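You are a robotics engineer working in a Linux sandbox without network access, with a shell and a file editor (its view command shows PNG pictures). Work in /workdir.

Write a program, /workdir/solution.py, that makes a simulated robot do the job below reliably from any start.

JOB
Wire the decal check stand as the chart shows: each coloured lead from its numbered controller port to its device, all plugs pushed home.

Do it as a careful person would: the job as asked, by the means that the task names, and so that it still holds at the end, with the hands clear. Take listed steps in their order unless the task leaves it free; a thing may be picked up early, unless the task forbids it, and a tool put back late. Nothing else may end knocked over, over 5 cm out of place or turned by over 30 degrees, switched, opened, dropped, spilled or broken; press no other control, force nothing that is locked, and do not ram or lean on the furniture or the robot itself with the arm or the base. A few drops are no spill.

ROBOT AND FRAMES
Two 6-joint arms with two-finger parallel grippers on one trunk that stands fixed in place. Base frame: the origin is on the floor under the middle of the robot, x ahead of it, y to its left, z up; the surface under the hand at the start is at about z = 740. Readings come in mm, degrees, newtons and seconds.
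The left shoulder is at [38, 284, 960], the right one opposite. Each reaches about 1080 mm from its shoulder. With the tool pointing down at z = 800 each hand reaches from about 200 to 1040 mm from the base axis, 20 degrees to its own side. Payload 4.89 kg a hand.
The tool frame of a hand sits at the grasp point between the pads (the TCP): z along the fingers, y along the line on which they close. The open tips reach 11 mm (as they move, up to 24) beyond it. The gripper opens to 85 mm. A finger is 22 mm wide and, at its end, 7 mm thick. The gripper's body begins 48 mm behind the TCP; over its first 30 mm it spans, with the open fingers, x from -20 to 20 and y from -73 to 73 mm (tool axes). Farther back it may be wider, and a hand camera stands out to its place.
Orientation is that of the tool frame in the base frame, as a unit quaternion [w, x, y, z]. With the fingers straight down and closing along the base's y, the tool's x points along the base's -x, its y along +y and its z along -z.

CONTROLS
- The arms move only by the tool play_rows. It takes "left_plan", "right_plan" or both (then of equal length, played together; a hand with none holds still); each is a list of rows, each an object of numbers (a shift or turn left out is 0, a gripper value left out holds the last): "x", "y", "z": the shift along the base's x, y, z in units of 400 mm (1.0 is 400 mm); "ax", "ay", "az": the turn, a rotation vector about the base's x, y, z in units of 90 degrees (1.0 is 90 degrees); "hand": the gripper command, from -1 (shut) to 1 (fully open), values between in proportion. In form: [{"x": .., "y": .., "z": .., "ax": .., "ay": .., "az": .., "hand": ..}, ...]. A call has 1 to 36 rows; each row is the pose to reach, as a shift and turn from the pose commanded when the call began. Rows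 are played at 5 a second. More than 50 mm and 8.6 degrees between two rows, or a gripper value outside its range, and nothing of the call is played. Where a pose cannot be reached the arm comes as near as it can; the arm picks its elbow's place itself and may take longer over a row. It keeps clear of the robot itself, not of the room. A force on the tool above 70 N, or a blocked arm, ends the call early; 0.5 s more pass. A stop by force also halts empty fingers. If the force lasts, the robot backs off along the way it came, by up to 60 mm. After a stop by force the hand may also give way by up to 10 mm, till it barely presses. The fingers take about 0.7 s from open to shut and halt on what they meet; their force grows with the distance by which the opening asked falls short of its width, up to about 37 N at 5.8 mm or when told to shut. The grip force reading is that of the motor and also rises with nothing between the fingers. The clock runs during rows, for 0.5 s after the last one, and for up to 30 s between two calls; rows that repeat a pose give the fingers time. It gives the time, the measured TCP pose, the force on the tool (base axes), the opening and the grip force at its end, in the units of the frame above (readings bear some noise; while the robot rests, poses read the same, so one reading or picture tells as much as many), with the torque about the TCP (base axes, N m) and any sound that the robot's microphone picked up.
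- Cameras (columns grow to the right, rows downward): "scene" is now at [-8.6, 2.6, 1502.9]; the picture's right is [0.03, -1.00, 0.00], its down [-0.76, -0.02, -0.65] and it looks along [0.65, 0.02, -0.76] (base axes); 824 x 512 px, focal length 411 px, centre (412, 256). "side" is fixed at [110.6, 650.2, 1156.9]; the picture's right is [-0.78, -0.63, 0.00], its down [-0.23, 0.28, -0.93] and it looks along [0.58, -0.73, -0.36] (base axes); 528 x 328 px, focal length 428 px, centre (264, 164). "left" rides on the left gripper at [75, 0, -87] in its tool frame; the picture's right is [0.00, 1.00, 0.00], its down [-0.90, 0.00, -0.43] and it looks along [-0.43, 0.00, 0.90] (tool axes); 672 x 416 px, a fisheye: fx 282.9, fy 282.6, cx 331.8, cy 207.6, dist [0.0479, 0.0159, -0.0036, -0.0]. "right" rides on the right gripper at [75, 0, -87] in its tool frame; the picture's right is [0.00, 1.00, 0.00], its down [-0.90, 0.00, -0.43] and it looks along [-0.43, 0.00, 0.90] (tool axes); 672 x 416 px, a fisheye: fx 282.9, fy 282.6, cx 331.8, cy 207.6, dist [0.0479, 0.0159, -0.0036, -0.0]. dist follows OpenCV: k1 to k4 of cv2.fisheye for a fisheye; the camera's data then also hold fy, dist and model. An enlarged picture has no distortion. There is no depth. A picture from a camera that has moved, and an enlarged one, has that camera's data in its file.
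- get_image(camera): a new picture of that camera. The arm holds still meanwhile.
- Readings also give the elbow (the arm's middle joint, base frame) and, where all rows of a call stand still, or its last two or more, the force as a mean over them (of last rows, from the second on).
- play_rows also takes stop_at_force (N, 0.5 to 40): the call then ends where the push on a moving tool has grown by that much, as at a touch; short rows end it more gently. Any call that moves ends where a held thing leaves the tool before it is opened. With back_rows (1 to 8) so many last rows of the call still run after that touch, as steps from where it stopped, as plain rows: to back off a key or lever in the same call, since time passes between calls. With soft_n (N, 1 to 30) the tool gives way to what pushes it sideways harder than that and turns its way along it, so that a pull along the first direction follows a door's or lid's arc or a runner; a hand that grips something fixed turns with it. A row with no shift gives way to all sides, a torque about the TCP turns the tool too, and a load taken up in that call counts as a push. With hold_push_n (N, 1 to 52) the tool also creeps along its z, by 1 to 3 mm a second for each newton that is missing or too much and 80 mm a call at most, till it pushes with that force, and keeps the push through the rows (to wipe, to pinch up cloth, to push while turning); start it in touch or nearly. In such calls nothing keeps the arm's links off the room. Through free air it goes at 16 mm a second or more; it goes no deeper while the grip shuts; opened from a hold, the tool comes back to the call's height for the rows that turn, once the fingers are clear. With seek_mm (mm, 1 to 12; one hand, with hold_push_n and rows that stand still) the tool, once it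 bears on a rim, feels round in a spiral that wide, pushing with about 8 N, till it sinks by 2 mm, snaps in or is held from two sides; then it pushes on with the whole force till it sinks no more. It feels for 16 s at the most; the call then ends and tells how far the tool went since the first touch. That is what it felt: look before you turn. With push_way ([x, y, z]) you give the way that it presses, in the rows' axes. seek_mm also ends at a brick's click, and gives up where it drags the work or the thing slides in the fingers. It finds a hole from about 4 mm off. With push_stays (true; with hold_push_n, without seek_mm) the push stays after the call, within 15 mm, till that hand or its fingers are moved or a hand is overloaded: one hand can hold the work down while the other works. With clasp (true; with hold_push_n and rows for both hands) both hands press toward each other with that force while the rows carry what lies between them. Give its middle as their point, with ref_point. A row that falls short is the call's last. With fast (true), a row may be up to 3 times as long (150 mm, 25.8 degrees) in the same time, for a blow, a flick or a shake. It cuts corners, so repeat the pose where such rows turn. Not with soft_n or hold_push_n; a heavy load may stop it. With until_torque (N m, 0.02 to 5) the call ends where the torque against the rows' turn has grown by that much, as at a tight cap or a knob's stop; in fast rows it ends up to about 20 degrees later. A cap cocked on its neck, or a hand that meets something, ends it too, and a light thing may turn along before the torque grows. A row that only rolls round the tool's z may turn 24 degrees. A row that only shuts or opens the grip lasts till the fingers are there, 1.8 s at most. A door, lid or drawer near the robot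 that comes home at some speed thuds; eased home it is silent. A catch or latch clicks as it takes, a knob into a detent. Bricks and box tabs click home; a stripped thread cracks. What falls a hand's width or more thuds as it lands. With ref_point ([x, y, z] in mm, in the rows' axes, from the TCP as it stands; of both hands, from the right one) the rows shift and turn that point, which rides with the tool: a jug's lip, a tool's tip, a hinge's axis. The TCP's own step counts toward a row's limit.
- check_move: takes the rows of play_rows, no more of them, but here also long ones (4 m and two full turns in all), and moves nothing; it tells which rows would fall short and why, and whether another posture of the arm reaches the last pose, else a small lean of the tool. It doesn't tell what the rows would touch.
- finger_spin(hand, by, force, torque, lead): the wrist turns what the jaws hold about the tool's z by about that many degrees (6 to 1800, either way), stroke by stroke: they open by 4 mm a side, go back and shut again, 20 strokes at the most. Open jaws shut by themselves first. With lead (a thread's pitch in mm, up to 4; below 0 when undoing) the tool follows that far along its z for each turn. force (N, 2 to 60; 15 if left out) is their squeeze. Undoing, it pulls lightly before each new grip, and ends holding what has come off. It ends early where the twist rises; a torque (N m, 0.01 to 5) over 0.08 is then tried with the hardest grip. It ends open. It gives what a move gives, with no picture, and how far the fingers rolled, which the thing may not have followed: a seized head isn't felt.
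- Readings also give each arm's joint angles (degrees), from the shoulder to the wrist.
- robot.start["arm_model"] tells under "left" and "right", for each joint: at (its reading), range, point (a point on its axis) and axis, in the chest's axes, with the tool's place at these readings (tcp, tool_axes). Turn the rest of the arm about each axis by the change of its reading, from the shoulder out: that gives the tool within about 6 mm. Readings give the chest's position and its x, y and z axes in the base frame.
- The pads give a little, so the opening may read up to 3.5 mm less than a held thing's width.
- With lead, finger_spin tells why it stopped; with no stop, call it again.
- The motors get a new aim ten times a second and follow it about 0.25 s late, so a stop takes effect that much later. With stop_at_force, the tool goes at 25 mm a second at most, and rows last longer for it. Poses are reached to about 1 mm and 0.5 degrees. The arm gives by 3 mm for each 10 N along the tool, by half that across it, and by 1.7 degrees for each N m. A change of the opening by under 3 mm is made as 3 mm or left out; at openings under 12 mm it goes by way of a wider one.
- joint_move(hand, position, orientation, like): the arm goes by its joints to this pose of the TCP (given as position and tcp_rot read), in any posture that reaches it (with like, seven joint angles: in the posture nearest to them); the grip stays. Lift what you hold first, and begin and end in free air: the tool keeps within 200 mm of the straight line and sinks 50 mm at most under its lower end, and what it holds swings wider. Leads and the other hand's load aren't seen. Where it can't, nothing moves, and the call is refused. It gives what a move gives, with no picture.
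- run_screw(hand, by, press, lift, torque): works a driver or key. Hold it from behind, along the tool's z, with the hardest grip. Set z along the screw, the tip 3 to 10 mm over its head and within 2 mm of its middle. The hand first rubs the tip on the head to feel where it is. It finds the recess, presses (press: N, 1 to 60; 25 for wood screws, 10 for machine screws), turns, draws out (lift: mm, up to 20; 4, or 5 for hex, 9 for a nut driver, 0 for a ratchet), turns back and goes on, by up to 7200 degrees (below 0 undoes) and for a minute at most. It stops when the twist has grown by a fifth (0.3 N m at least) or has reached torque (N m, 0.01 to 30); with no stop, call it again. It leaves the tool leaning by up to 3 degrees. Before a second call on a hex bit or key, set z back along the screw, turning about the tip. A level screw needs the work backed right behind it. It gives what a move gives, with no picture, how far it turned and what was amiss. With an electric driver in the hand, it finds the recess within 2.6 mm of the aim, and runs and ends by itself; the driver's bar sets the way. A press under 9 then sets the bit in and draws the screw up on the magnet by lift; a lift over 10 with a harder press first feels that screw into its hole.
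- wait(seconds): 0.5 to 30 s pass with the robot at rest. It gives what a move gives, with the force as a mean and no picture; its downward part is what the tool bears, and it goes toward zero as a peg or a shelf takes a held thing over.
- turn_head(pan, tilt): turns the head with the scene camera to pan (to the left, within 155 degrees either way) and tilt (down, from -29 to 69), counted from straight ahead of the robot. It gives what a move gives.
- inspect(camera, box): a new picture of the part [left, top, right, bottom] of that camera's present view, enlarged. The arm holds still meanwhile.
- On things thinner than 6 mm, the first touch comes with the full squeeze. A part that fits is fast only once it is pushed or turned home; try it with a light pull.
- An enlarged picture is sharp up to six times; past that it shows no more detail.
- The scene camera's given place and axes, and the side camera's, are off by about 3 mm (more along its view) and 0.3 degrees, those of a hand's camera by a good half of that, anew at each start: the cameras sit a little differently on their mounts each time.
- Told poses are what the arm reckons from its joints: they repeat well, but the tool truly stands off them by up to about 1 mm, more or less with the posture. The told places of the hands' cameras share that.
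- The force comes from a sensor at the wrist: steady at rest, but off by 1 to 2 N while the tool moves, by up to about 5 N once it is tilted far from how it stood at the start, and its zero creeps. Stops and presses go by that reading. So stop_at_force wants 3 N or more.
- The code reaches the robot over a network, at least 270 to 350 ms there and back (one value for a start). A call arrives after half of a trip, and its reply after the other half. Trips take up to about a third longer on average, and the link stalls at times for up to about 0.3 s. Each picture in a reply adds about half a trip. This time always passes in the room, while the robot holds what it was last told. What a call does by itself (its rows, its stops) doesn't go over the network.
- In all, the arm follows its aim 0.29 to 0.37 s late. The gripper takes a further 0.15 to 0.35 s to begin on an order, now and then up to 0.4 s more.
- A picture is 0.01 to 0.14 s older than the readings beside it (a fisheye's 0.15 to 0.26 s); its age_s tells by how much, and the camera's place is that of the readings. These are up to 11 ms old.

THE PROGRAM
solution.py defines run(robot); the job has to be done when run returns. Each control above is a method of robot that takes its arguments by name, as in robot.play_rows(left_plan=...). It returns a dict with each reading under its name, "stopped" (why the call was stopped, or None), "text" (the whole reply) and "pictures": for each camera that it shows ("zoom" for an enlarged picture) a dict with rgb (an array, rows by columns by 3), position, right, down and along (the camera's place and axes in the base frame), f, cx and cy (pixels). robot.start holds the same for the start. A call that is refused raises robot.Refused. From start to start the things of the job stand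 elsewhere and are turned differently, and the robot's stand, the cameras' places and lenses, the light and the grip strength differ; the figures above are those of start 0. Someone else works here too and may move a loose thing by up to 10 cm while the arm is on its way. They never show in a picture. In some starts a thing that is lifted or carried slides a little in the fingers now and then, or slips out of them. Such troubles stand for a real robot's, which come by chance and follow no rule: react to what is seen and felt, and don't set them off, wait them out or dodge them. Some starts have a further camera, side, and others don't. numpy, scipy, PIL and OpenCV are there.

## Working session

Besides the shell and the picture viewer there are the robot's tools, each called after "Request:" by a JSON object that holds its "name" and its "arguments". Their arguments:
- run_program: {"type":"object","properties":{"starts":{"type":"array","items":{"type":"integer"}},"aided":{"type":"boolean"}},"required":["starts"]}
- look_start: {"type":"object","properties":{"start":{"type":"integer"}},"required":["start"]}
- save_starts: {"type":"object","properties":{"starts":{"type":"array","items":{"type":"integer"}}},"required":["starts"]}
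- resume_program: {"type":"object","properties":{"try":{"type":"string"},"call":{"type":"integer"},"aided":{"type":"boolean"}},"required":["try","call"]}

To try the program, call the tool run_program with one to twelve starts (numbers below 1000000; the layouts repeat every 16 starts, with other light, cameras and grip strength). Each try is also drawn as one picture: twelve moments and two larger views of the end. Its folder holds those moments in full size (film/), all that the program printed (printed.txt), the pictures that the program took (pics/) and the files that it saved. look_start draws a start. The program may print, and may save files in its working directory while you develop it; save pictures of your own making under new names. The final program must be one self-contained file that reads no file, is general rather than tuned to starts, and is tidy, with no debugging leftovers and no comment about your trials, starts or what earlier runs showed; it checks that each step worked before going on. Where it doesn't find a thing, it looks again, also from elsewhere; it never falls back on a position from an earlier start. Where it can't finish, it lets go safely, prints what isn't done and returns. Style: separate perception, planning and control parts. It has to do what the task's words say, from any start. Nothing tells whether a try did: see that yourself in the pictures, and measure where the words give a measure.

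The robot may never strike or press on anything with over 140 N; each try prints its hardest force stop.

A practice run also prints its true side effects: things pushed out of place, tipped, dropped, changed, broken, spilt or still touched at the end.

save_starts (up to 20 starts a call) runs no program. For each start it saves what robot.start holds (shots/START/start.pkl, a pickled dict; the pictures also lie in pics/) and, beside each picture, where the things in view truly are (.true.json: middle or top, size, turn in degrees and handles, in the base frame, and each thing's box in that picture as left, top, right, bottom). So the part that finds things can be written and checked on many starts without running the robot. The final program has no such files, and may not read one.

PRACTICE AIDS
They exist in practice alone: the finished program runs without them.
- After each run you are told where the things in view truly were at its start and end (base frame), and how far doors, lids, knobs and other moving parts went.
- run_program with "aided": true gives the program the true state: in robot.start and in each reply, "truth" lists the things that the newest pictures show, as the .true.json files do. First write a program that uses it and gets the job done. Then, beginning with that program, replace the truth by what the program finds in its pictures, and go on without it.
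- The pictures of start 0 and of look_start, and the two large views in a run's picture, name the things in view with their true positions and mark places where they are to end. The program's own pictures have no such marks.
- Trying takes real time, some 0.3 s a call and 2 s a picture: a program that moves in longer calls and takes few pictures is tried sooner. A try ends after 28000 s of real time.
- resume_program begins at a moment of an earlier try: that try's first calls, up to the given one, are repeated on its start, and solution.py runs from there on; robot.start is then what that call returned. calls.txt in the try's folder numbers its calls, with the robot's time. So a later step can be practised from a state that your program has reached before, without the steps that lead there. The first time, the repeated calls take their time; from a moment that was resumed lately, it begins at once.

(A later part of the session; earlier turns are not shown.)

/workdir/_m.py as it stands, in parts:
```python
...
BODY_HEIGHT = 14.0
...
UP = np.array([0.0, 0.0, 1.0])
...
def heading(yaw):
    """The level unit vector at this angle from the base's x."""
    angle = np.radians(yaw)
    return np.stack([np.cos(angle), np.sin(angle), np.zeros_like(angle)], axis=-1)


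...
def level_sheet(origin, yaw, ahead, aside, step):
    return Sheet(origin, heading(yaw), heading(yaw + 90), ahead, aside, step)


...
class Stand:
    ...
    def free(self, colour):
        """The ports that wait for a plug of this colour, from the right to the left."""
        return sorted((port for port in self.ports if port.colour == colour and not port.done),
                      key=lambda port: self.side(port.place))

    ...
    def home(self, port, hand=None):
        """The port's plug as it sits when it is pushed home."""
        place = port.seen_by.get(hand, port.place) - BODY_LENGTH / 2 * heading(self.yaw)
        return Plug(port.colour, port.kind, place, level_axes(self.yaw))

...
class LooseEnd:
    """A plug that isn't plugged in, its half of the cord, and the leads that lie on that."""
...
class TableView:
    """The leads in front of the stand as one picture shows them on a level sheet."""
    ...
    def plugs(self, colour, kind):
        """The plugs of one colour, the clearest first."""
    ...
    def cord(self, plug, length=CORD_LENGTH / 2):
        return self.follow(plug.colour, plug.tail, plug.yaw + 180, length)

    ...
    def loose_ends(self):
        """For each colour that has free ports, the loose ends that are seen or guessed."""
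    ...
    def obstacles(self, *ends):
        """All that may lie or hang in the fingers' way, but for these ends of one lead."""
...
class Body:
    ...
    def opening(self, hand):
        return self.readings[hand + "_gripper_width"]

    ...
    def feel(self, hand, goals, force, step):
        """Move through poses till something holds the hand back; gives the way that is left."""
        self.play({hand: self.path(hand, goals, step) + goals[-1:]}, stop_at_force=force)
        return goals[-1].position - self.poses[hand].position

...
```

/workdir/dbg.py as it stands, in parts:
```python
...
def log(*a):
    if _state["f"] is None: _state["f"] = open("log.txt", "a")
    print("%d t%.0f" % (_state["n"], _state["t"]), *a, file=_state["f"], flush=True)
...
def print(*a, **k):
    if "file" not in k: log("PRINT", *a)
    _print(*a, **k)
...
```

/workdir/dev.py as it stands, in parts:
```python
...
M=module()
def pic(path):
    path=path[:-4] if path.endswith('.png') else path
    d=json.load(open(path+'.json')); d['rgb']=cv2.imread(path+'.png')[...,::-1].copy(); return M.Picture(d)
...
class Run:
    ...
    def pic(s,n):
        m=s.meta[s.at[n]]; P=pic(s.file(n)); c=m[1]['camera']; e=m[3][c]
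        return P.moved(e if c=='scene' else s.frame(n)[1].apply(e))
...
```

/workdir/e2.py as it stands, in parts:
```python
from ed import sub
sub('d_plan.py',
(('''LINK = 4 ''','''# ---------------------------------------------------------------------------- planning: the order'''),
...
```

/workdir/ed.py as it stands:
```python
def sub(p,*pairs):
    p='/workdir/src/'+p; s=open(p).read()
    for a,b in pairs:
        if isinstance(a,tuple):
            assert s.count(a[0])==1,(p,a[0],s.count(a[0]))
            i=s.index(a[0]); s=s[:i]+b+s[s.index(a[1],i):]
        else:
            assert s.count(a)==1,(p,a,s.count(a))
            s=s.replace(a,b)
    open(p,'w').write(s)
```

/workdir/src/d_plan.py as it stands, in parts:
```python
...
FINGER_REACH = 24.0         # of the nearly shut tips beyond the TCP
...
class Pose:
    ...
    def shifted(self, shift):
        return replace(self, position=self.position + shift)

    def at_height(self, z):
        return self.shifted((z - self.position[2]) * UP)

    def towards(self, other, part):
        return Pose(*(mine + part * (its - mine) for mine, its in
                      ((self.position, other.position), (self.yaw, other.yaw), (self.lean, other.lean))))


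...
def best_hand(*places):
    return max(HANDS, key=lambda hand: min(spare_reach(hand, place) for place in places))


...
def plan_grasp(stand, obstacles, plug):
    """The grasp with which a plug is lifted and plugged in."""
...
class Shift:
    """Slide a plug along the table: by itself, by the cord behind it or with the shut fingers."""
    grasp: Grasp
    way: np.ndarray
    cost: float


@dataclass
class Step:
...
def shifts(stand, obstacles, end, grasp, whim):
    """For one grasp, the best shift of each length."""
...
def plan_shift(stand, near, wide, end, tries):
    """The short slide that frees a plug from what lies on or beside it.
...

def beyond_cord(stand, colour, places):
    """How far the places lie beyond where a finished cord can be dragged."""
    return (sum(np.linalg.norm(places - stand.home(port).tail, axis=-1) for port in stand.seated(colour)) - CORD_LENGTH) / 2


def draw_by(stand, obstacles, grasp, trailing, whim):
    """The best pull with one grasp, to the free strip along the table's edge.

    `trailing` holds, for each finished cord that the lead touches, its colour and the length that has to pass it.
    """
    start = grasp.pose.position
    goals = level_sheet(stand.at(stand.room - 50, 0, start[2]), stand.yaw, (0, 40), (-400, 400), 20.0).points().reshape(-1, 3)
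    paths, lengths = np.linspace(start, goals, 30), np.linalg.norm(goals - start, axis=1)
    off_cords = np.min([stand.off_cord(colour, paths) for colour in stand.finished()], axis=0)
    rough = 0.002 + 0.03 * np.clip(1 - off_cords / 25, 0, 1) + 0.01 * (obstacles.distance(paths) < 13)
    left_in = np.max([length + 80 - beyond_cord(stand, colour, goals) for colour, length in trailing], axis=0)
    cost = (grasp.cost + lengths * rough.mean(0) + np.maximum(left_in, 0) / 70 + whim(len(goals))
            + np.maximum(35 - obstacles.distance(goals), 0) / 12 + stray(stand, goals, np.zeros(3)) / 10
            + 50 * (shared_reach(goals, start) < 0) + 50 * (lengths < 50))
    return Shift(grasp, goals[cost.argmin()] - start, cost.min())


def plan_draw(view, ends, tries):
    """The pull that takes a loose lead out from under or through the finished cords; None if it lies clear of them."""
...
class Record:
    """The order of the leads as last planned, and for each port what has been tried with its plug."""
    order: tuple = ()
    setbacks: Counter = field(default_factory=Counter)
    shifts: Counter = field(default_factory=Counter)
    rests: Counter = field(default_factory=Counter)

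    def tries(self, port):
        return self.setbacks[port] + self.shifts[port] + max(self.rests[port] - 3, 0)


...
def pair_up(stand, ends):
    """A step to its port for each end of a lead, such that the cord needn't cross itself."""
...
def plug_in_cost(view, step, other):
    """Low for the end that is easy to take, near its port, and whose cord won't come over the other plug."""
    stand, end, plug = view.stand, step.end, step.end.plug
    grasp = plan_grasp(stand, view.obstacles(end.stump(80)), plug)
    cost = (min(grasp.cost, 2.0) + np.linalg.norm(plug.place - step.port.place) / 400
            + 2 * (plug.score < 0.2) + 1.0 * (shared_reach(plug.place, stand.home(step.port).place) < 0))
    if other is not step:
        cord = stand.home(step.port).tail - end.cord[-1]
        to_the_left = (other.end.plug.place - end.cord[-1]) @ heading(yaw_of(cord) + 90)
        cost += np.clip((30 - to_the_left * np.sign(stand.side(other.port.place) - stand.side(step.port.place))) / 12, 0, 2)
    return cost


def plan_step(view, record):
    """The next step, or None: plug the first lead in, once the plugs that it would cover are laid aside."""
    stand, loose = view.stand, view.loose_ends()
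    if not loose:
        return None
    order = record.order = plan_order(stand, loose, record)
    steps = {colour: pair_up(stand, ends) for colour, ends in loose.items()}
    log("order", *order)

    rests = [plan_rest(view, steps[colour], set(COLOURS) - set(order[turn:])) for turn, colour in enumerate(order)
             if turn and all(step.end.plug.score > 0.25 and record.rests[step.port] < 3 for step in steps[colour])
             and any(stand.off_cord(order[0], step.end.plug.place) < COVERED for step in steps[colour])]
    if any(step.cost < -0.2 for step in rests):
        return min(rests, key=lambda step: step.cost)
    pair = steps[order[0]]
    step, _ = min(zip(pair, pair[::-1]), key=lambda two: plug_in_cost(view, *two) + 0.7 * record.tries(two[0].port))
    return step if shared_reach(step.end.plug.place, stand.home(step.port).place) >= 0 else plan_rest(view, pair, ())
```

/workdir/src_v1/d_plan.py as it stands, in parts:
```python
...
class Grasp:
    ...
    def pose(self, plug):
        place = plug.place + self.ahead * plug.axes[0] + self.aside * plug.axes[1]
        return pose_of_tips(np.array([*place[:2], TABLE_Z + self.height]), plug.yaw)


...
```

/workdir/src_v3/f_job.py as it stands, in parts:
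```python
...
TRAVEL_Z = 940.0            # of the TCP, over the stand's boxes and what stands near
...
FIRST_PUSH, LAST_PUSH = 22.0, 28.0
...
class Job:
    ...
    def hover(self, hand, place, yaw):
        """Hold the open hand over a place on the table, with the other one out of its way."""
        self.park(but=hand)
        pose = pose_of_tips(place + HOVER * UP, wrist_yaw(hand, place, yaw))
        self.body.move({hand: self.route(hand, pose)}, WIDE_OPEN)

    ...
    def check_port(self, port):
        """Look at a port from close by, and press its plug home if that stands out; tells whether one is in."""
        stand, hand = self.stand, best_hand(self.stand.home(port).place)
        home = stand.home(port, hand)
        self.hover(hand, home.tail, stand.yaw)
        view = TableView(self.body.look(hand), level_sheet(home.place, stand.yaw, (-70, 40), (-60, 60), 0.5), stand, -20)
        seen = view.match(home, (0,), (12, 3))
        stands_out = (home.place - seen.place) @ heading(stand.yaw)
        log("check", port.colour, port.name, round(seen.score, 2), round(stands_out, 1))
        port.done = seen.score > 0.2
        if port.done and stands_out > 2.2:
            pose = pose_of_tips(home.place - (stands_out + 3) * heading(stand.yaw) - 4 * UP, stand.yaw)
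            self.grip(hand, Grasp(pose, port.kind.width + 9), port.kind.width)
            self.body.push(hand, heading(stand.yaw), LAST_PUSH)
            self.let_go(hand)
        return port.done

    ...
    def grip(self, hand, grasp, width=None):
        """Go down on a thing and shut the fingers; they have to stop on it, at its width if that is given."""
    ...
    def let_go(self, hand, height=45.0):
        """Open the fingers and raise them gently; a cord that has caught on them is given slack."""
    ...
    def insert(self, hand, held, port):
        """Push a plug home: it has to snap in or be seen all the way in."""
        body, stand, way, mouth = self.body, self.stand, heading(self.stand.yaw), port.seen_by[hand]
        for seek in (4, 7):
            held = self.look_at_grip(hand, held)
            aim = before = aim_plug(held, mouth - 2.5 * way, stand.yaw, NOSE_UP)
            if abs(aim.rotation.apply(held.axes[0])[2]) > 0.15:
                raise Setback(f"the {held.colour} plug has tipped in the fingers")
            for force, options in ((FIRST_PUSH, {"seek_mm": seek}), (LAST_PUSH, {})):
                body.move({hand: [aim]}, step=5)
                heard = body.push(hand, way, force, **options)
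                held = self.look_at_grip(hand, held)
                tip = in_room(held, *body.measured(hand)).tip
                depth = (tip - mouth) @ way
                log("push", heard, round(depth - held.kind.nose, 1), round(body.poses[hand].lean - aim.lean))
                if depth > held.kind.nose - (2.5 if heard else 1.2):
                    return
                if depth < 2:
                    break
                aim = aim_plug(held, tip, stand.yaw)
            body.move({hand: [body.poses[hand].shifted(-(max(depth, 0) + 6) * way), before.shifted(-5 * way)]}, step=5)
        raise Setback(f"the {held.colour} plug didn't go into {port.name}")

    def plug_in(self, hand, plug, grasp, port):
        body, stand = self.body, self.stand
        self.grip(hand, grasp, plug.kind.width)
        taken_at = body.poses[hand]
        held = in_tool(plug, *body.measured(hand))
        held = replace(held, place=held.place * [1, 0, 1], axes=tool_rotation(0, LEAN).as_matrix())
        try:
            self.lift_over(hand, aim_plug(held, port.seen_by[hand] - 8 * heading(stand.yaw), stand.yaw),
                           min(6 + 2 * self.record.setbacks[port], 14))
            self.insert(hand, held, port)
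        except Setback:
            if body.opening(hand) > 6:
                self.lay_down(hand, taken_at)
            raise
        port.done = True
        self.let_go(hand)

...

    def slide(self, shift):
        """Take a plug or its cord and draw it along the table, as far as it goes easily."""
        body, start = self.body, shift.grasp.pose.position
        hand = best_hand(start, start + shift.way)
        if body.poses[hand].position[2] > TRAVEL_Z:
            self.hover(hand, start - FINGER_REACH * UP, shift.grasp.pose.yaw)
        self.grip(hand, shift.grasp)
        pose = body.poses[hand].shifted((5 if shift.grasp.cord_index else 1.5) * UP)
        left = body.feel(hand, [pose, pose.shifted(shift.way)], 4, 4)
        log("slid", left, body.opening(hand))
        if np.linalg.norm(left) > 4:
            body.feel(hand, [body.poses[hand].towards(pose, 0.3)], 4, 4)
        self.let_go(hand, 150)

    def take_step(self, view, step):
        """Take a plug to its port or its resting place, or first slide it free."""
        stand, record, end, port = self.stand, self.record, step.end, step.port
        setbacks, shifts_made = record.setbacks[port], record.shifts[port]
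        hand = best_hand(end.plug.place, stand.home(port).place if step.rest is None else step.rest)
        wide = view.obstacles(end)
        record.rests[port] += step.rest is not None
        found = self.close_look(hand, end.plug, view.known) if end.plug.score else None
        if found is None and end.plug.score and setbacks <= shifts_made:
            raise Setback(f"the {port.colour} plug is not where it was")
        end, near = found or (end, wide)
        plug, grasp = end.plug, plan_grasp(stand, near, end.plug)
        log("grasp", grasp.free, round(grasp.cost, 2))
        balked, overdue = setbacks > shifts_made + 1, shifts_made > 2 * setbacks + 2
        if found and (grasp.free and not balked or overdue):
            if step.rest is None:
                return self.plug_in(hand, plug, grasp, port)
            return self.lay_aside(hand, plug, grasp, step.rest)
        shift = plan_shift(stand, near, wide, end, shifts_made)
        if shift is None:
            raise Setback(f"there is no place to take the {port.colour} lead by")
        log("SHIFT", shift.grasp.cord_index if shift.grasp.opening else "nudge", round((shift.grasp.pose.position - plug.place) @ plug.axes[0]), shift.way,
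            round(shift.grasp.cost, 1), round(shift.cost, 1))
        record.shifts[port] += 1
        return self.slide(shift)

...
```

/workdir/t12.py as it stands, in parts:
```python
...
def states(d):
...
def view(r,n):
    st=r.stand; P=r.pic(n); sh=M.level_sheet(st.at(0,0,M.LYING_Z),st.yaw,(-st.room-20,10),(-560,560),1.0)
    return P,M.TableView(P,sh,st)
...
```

View /workdir/v/a.png

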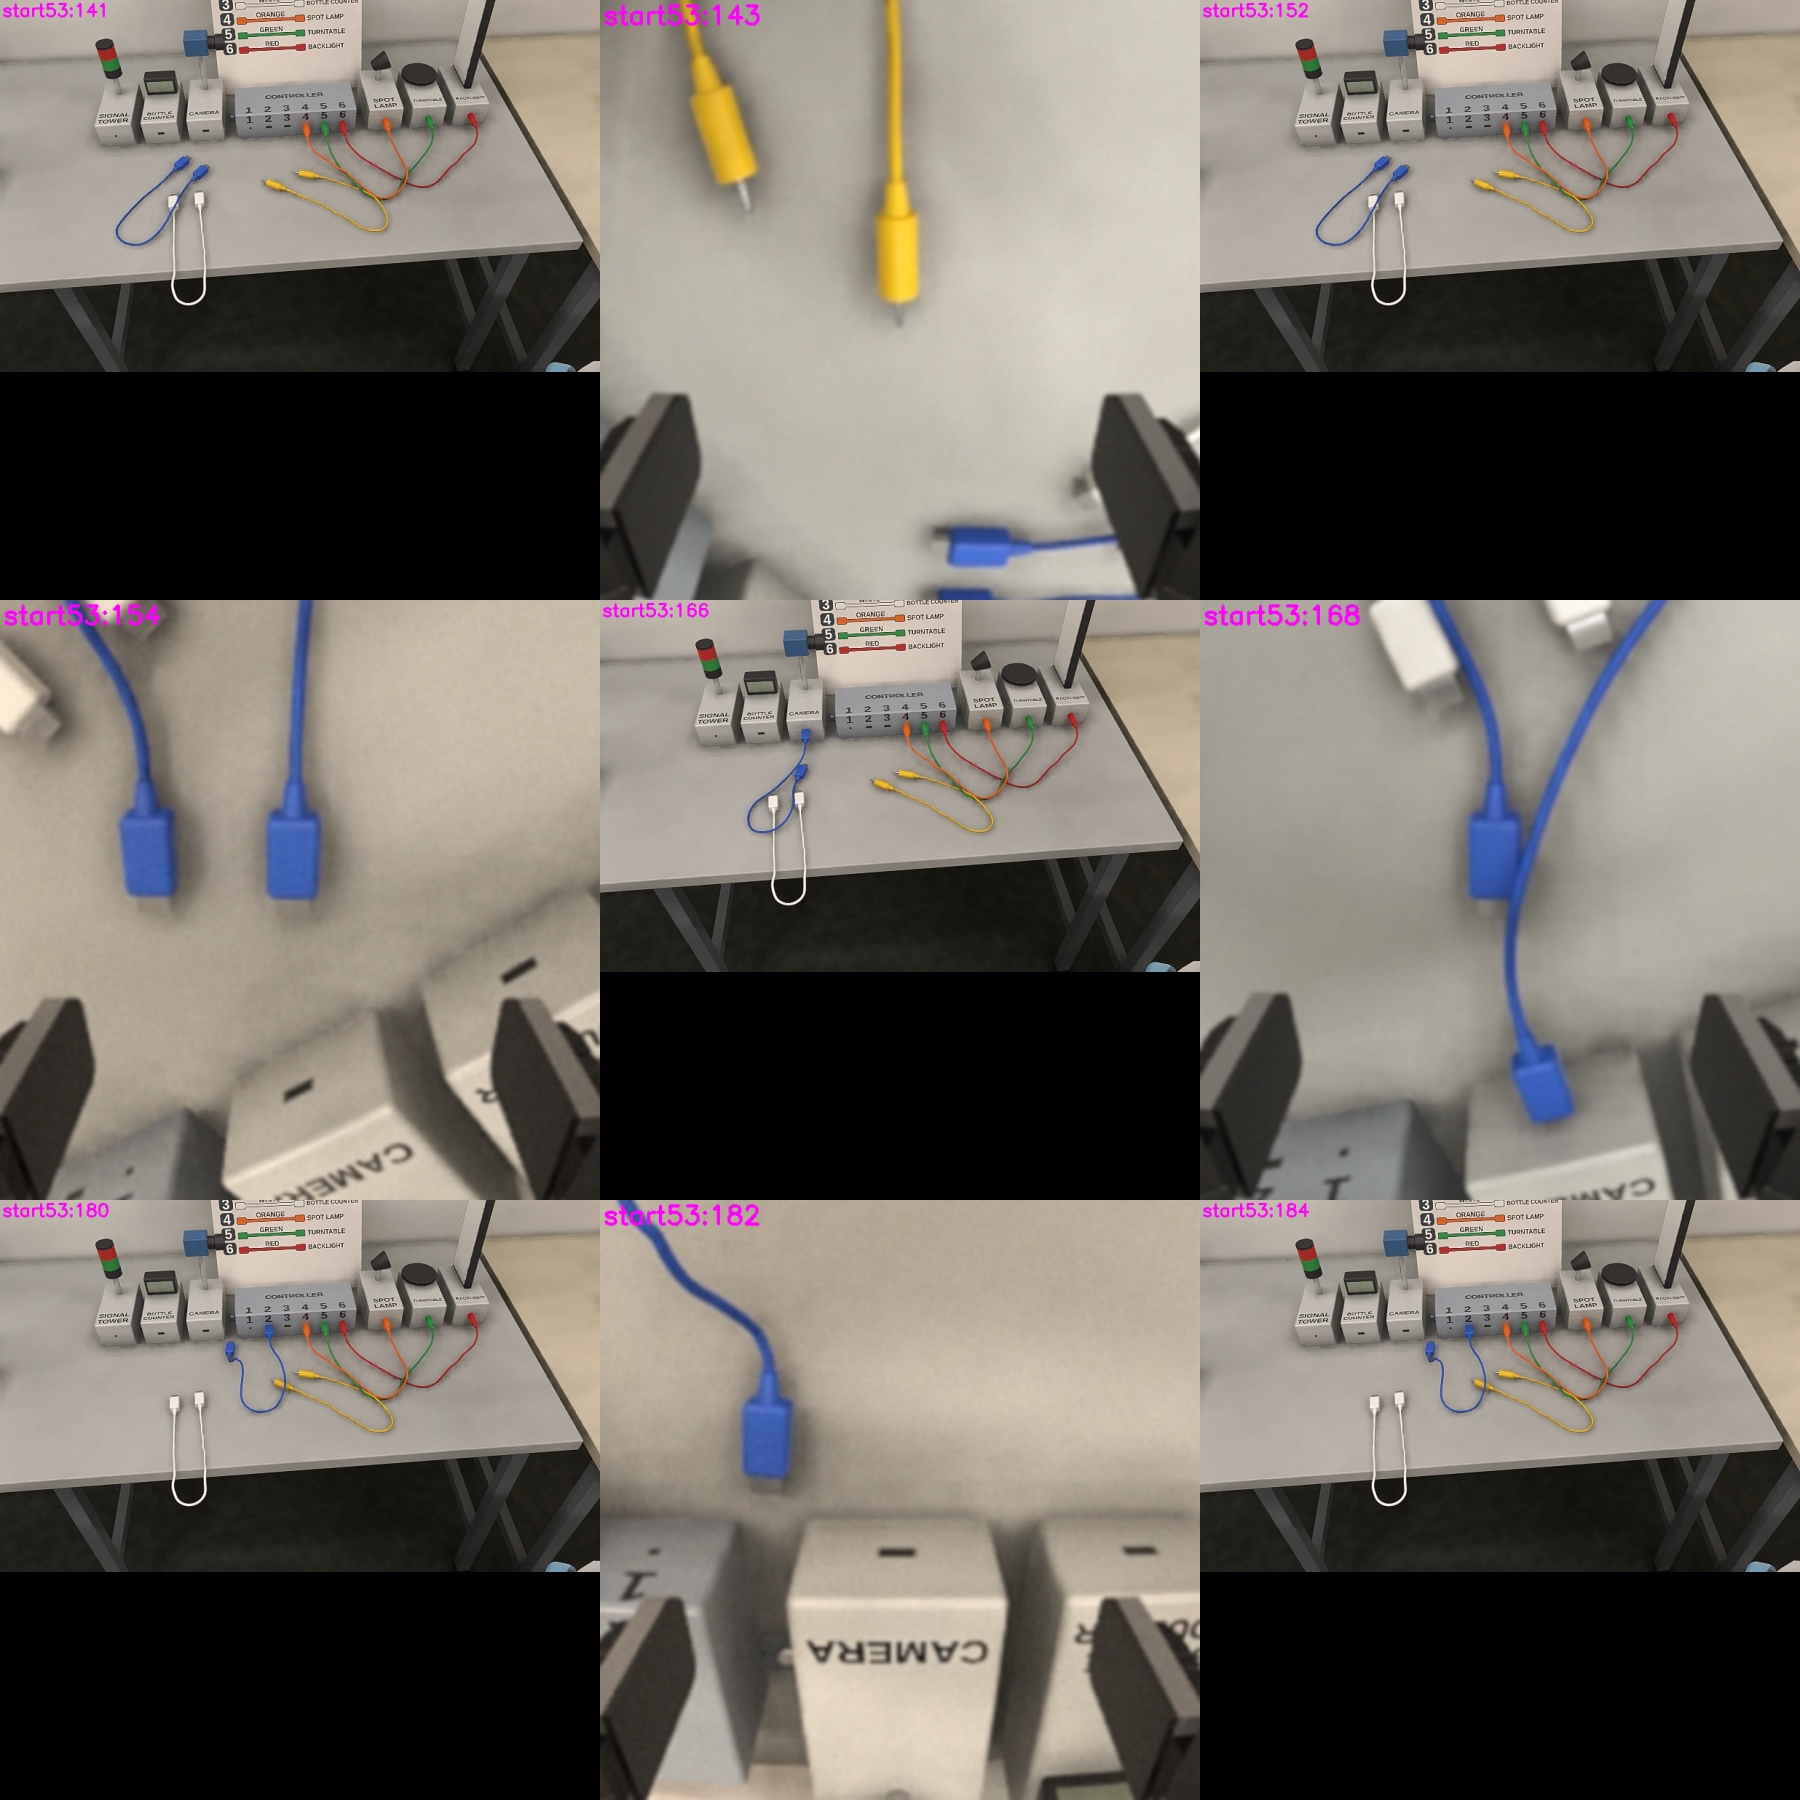

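```bash
cd /workdir && cat > e3.py <<'E'
from ed import sub
sub('d_plan.py',
("""    rests: Counter = field(default_factory=Counter)
""","""    rests: Counter = field(default_factory=Counter)
    draws: Counter = field(default_factory=Counter)         # by colour
"""),
("""    log("order", *order)

    rests = [""","""    log("order", *order)
    pair, draws = steps[order[0]], record.draws[order[0]]

    draw = plan_draw(view, loose[order[0]], draws) if len(pair) == 2 and draws < MOST_DRAWS else None
    if draw is not None:
        return replace(pair[0], draw=draw)
    rests = ["""),
("""    pair = steps[order[0]]
    step, _""","""    step, _"""),
('''"""The next step, or None: plug the first lead in, once the plugs that it would cover are laid aside."""''',
 '''"""The next step, or None: plug the first lead in, once it lies free and the plugs it would cover are laid aside."""'''),
("""def beyond_cord(""","""MOST_DRAWS = 3


def beyond_cord("""),
("/ 12, 0, 2)","/ 12, 0, 3)"),
)
sub('f_job.py',
("if port.done and stands_out > 2.2:","if port.done and stands_out > 0.9:"),
("""                if depth > held.kind.nose - (2.5 if heard else 1.2):
""","""                if depth > held.kind.nose - (2.5 if heard else 1.2) and (heard or force == LAST_PUSH):
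"""),
("min(6 + 2 * self.record.setbacks[port], 14))","min(5 + self.record.setbacks[port], 9))"),
(("    def slide(self, shift):","    def take_step("),'''    def slide(self, shift):
        """Take a plug or its cord and draw it along the table, as far as it goes easily."""
        body, place = self.body, shift.grasp.pose.position
        hand = best_hand(place, place + shift.way)
        if body.poses[hand].position[2] > TRAVEL_Z:
            self.hover(hand, place - FINGER_REACH * UP, shift.grasp.pose.yaw)
        self.grip(hand, shift.grasp)
        start = body.poses[hand].shifted((5 if shift.grasp.cord_index else 1.5) * UP)
        raised = [start.shifted(part * shift.way + shift.lift * UP) for part in (0.3, 0.85)]
        left = body.feel(hand, [start, *raised, start.shifted(shift.way)], 4, 4)
        log("slid", left, body.opening(hand))
        if np.linalg.norm(left) > 4:
            stopped = body.poses[hand]
            back = stopped.towards(start, min(0.3, 30 / (np.linalg.norm(stopped.position - start.position) + 1)))
            body.feel(hand, [back.at_height(start.position[2])], 4, 4)
        self.let_go(hand, 150)

'''),
("""        setbacks, shifts_made = record.setbacks[port], record.shifts[port]
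""","""        if step.draw is not None:
            log("DRAW", step.draw.grasp.cord_index, step.draw.grasp.pose.position, step.draw.way, round(step.draw.cost, 1))
            record.draws[port.colour] += 1
            return self.slide(step.draw)
        setbacks, shifts_made = record.setbacks[port], record.shifts[port]
"""),
('"""Take a plug to its port or its resting place, or first slide it free."""','"""Take a plug to its port or its resting place, or first slide it or its lead free."""'),
)
sub('d_plan.py',
("""    way: np.ndarray
    cost: float

""","""    way: np.ndarray
    cost: float
    lift: float = 0.0           # of the fingers in the middle of the way

"""),
("return Shift(grasp, goals[cost.argmin()] - start, cost.min())","return Shift(grasp, goals[cost.argmin()] - start, cost.min(), BODY_HEIGHT)"),
)
E
python3 e3.py && python3 mk.py && python3 - <<'E'
from t12 import *
for d,ns in (('013_start53',(168,)),('013_start69',None)):
  if not ns: continue
  for r,n,port,rest in states(d):
    if n==166:
        P,V=view(r,n); e=V.loose_ends()['blue'][0]
        sh=M.level_sheet(e.plug.place,e.plug.yaw,(-135,70),(-85,85),0.5); W=M.TableView(r.pic(168),sh,r.stand)
        p=min(W.plugs('blue',e.plug.kind),key=lambda p:np.linalg.norm(p.place-e.plug.place)); end=M.LooseEnd(p,W.cord(p,100)); W.known=V.known
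        near=W.obstacles(end); g=M.plan_grasp(r.stand,near,p); print(g.free,g.cost)
        s=M.plan_shift(r.stand,near,V.obstacles(e),end,0); print(s.grasp.cord_index,s.grasp.cost,s.way,s.cost,(s.grasp.pose.position-p.place)@p.axes[0])
    if n==152:
        P,V=view(r,n); s=M.plan_step(V,M.Record()); print(s.port.name,s.end.plug.place,s.rest,s.draw)
        pair=M.pair_up(r.stand,V.loose_ends()['blue']); print([(a.port.name,M.plug_in_cost(V,a,b)) for a,b in zip(pair,pair[::-1])])
E
```

```text
device 3 from the left [811.96 177.78 747.  ] None None
[('controller port 2', np.float64(0.45270586967189913)), ('device 3 from the left', np.float64(0.4318918340920643))]
False 3.296666666666667
3 0.6800000000000024 [-36.33 -71.27   0.  ] 2.907162496714811 -37.973753113176464
```

```bash
cd /workdir && python3 - <<'E'
from ed import sub
sub('d_plan.py',("cord = stand.home(step.port).tail - end.cord[-1]","cord = stand.home(step.port).tail - 45 * heading(stand.yaw) - end.cord[-1]"))
E
python3 mk.py && python3 - <<'E'
from t12 import *
for d in ('013_start53','013_start20','012_start103'):
  for r,n,port,rest in states(d):
    if len(r.stand.free(port.colour))==2 and not rest:
        P,V=view(r,n); L=V.loose_ends()
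        pair=M.pair_up(r.stand,L[port.colour]); print(d,n,port.colour,port.name,[(a.port.name[:8],round(M.plug_in_cost(V,a,b),2)) for a,b in zip(pair,pair[::-1])])
E
```

```text
013_start53 37 red controller port 6 [('device 6', np.float64(0.48)), ('controll', np.float64(0.38))]
013_start53 65 green controller port 5 [('device 5', np.float64(0.58)), ('controll', np.float64(0.26))]
013_start53 113 orange controller port 4 [('device 4', np.float64(3.68)), ('controll', np.float64(0.99))]
013_start53 152 blue device 3 from the left [('controll', np.float64(0.45)), ('device 3', np.float64(2.42))]
013_start53 198 white device 2 from the left [('controll', np.float64(0.65)), ('device 2', np.float64(0.48))]
013_start53 226 yellow controller port 1 [('controll', np.float64(1.12)), ('device 1', np.float64(2.95))]
013_start20 59 red controller port 6 [('device 6', np.float64(0.51)), ('controll', np.float64(0.27))]
013_start20 87 green device 5 from the left [('device 5', np.float64(0.62)), ('controll', np.float64(2.61))]
013_start20 137 blue controller port 2 [('controll', np.float64(0.42)), ('device 3', np.float64(0.93))]
013_start20 165 orange controller port 4 [('device 4', np.float64(3.65)), ('controll', np.float64(1.01))]
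013_start20 193 white controller port 3 [('controll', np.float64(0.76)), ('device 2', np.float64(3.23))]
013_start20 221 yellow device 1 from the left [('controll', np.float64(5.43)), ('device 1', np.float64(2.94))]
013_start20 233 yellow device 1 from the left [('controll', np.float64(5.45)), ('device 1', np.float64(2.87))]
013_start20 243 yellow controller port 1 [('controll', np.float64(3.45)), ('device 1', np.float64(2.83))]
013_start20 433 white controller port 3 [('controll', np.float64(5.12)), ('device 2', np.float64(5.08))]
013_start20 443 white device 2 from the left [('controll', np.float64(5.12)), ('device 2', np.float64(5.08))]
013_start20 453 white device 2 from the left [('controll', np.float64(5.12)), ('device 2', np.float64(5.21))]
013_start20 464 white device 2 from the left [('controll', np.float64(4.48)), ('device 2', np.float64(5.16))]
013_start20 472 white device 2 from the left [('controll', np.float64(5.11)), ('device 2', np.float64(5.17))]
013_start20 480 white device 2 from the left [('controll', np.float64(5.11)), ('device 2', np.float64(5.17))]
013_start20 488 white device 2 from the left [('controll', np.float64(5.02)), ('device 2', np.float64(5.17))]
013_start20 498 white controller port 3 [('controll', np.float64(7.16)), ('device 2', np.float64(7.24))]
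013_start20 502 white controller port 3 [('controll', np.float64(7.16)), ('device 2', np.float64(7.24))]
013_start20 506 white controller port 3 [('controll', np.float64(7.16)), ('device 2', np.float64(7.24))]
013_start20 514 white controller port 3 [('controll', np.float64(7.14)), ('device 2', np.float64(7.23))]
013_start20 524 white device 2 from the left [('controll', np.float64(5.15)), ('device 2', np.float64(7.23))]
013_start20 720 white device 2 from the left [('controll', np.float64(7.15)), ('device 2', np.float64(5.08))]
013_start20 748 white device 2 from the left [('controll', np.float64(6.81)), ('device 2', np.float64(3.75))]
013_start20 757 white device 2 from the left [('controll', np.float64(7.15)), ('device 2', np.float64(3.7))]
013_start20 767 white device 2 from the left [('controll', np.float64(7.15)), ('device 2', np.float64(4.01))]
012_start103 59 red controller port 6 [('device 6', np.float64(0.5)), ('controll', np.float64(0.31))]
012_start103 87 green device 5 from the left [('device 5', np.float64(0.66)), ('controll', np.float64(3.24))]
012_start103 137 blue controller port 2 [('controll', np.float64(0.39)), ('device 3', np.float64(3.23))]
012_start103 165 white controller port 3 [('controll', np.float64(0.85)), ('device 2', np.float64(3.35))]
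012_start103 193 yellow device 1 from the left [('controll', np.float64(3.39)), ('device 1', np.float64(0.97))]
012_start103 221 orange controller port 4 [('device 4', np.float64(3.58)), ('controll', np.float64(0.93))]
```

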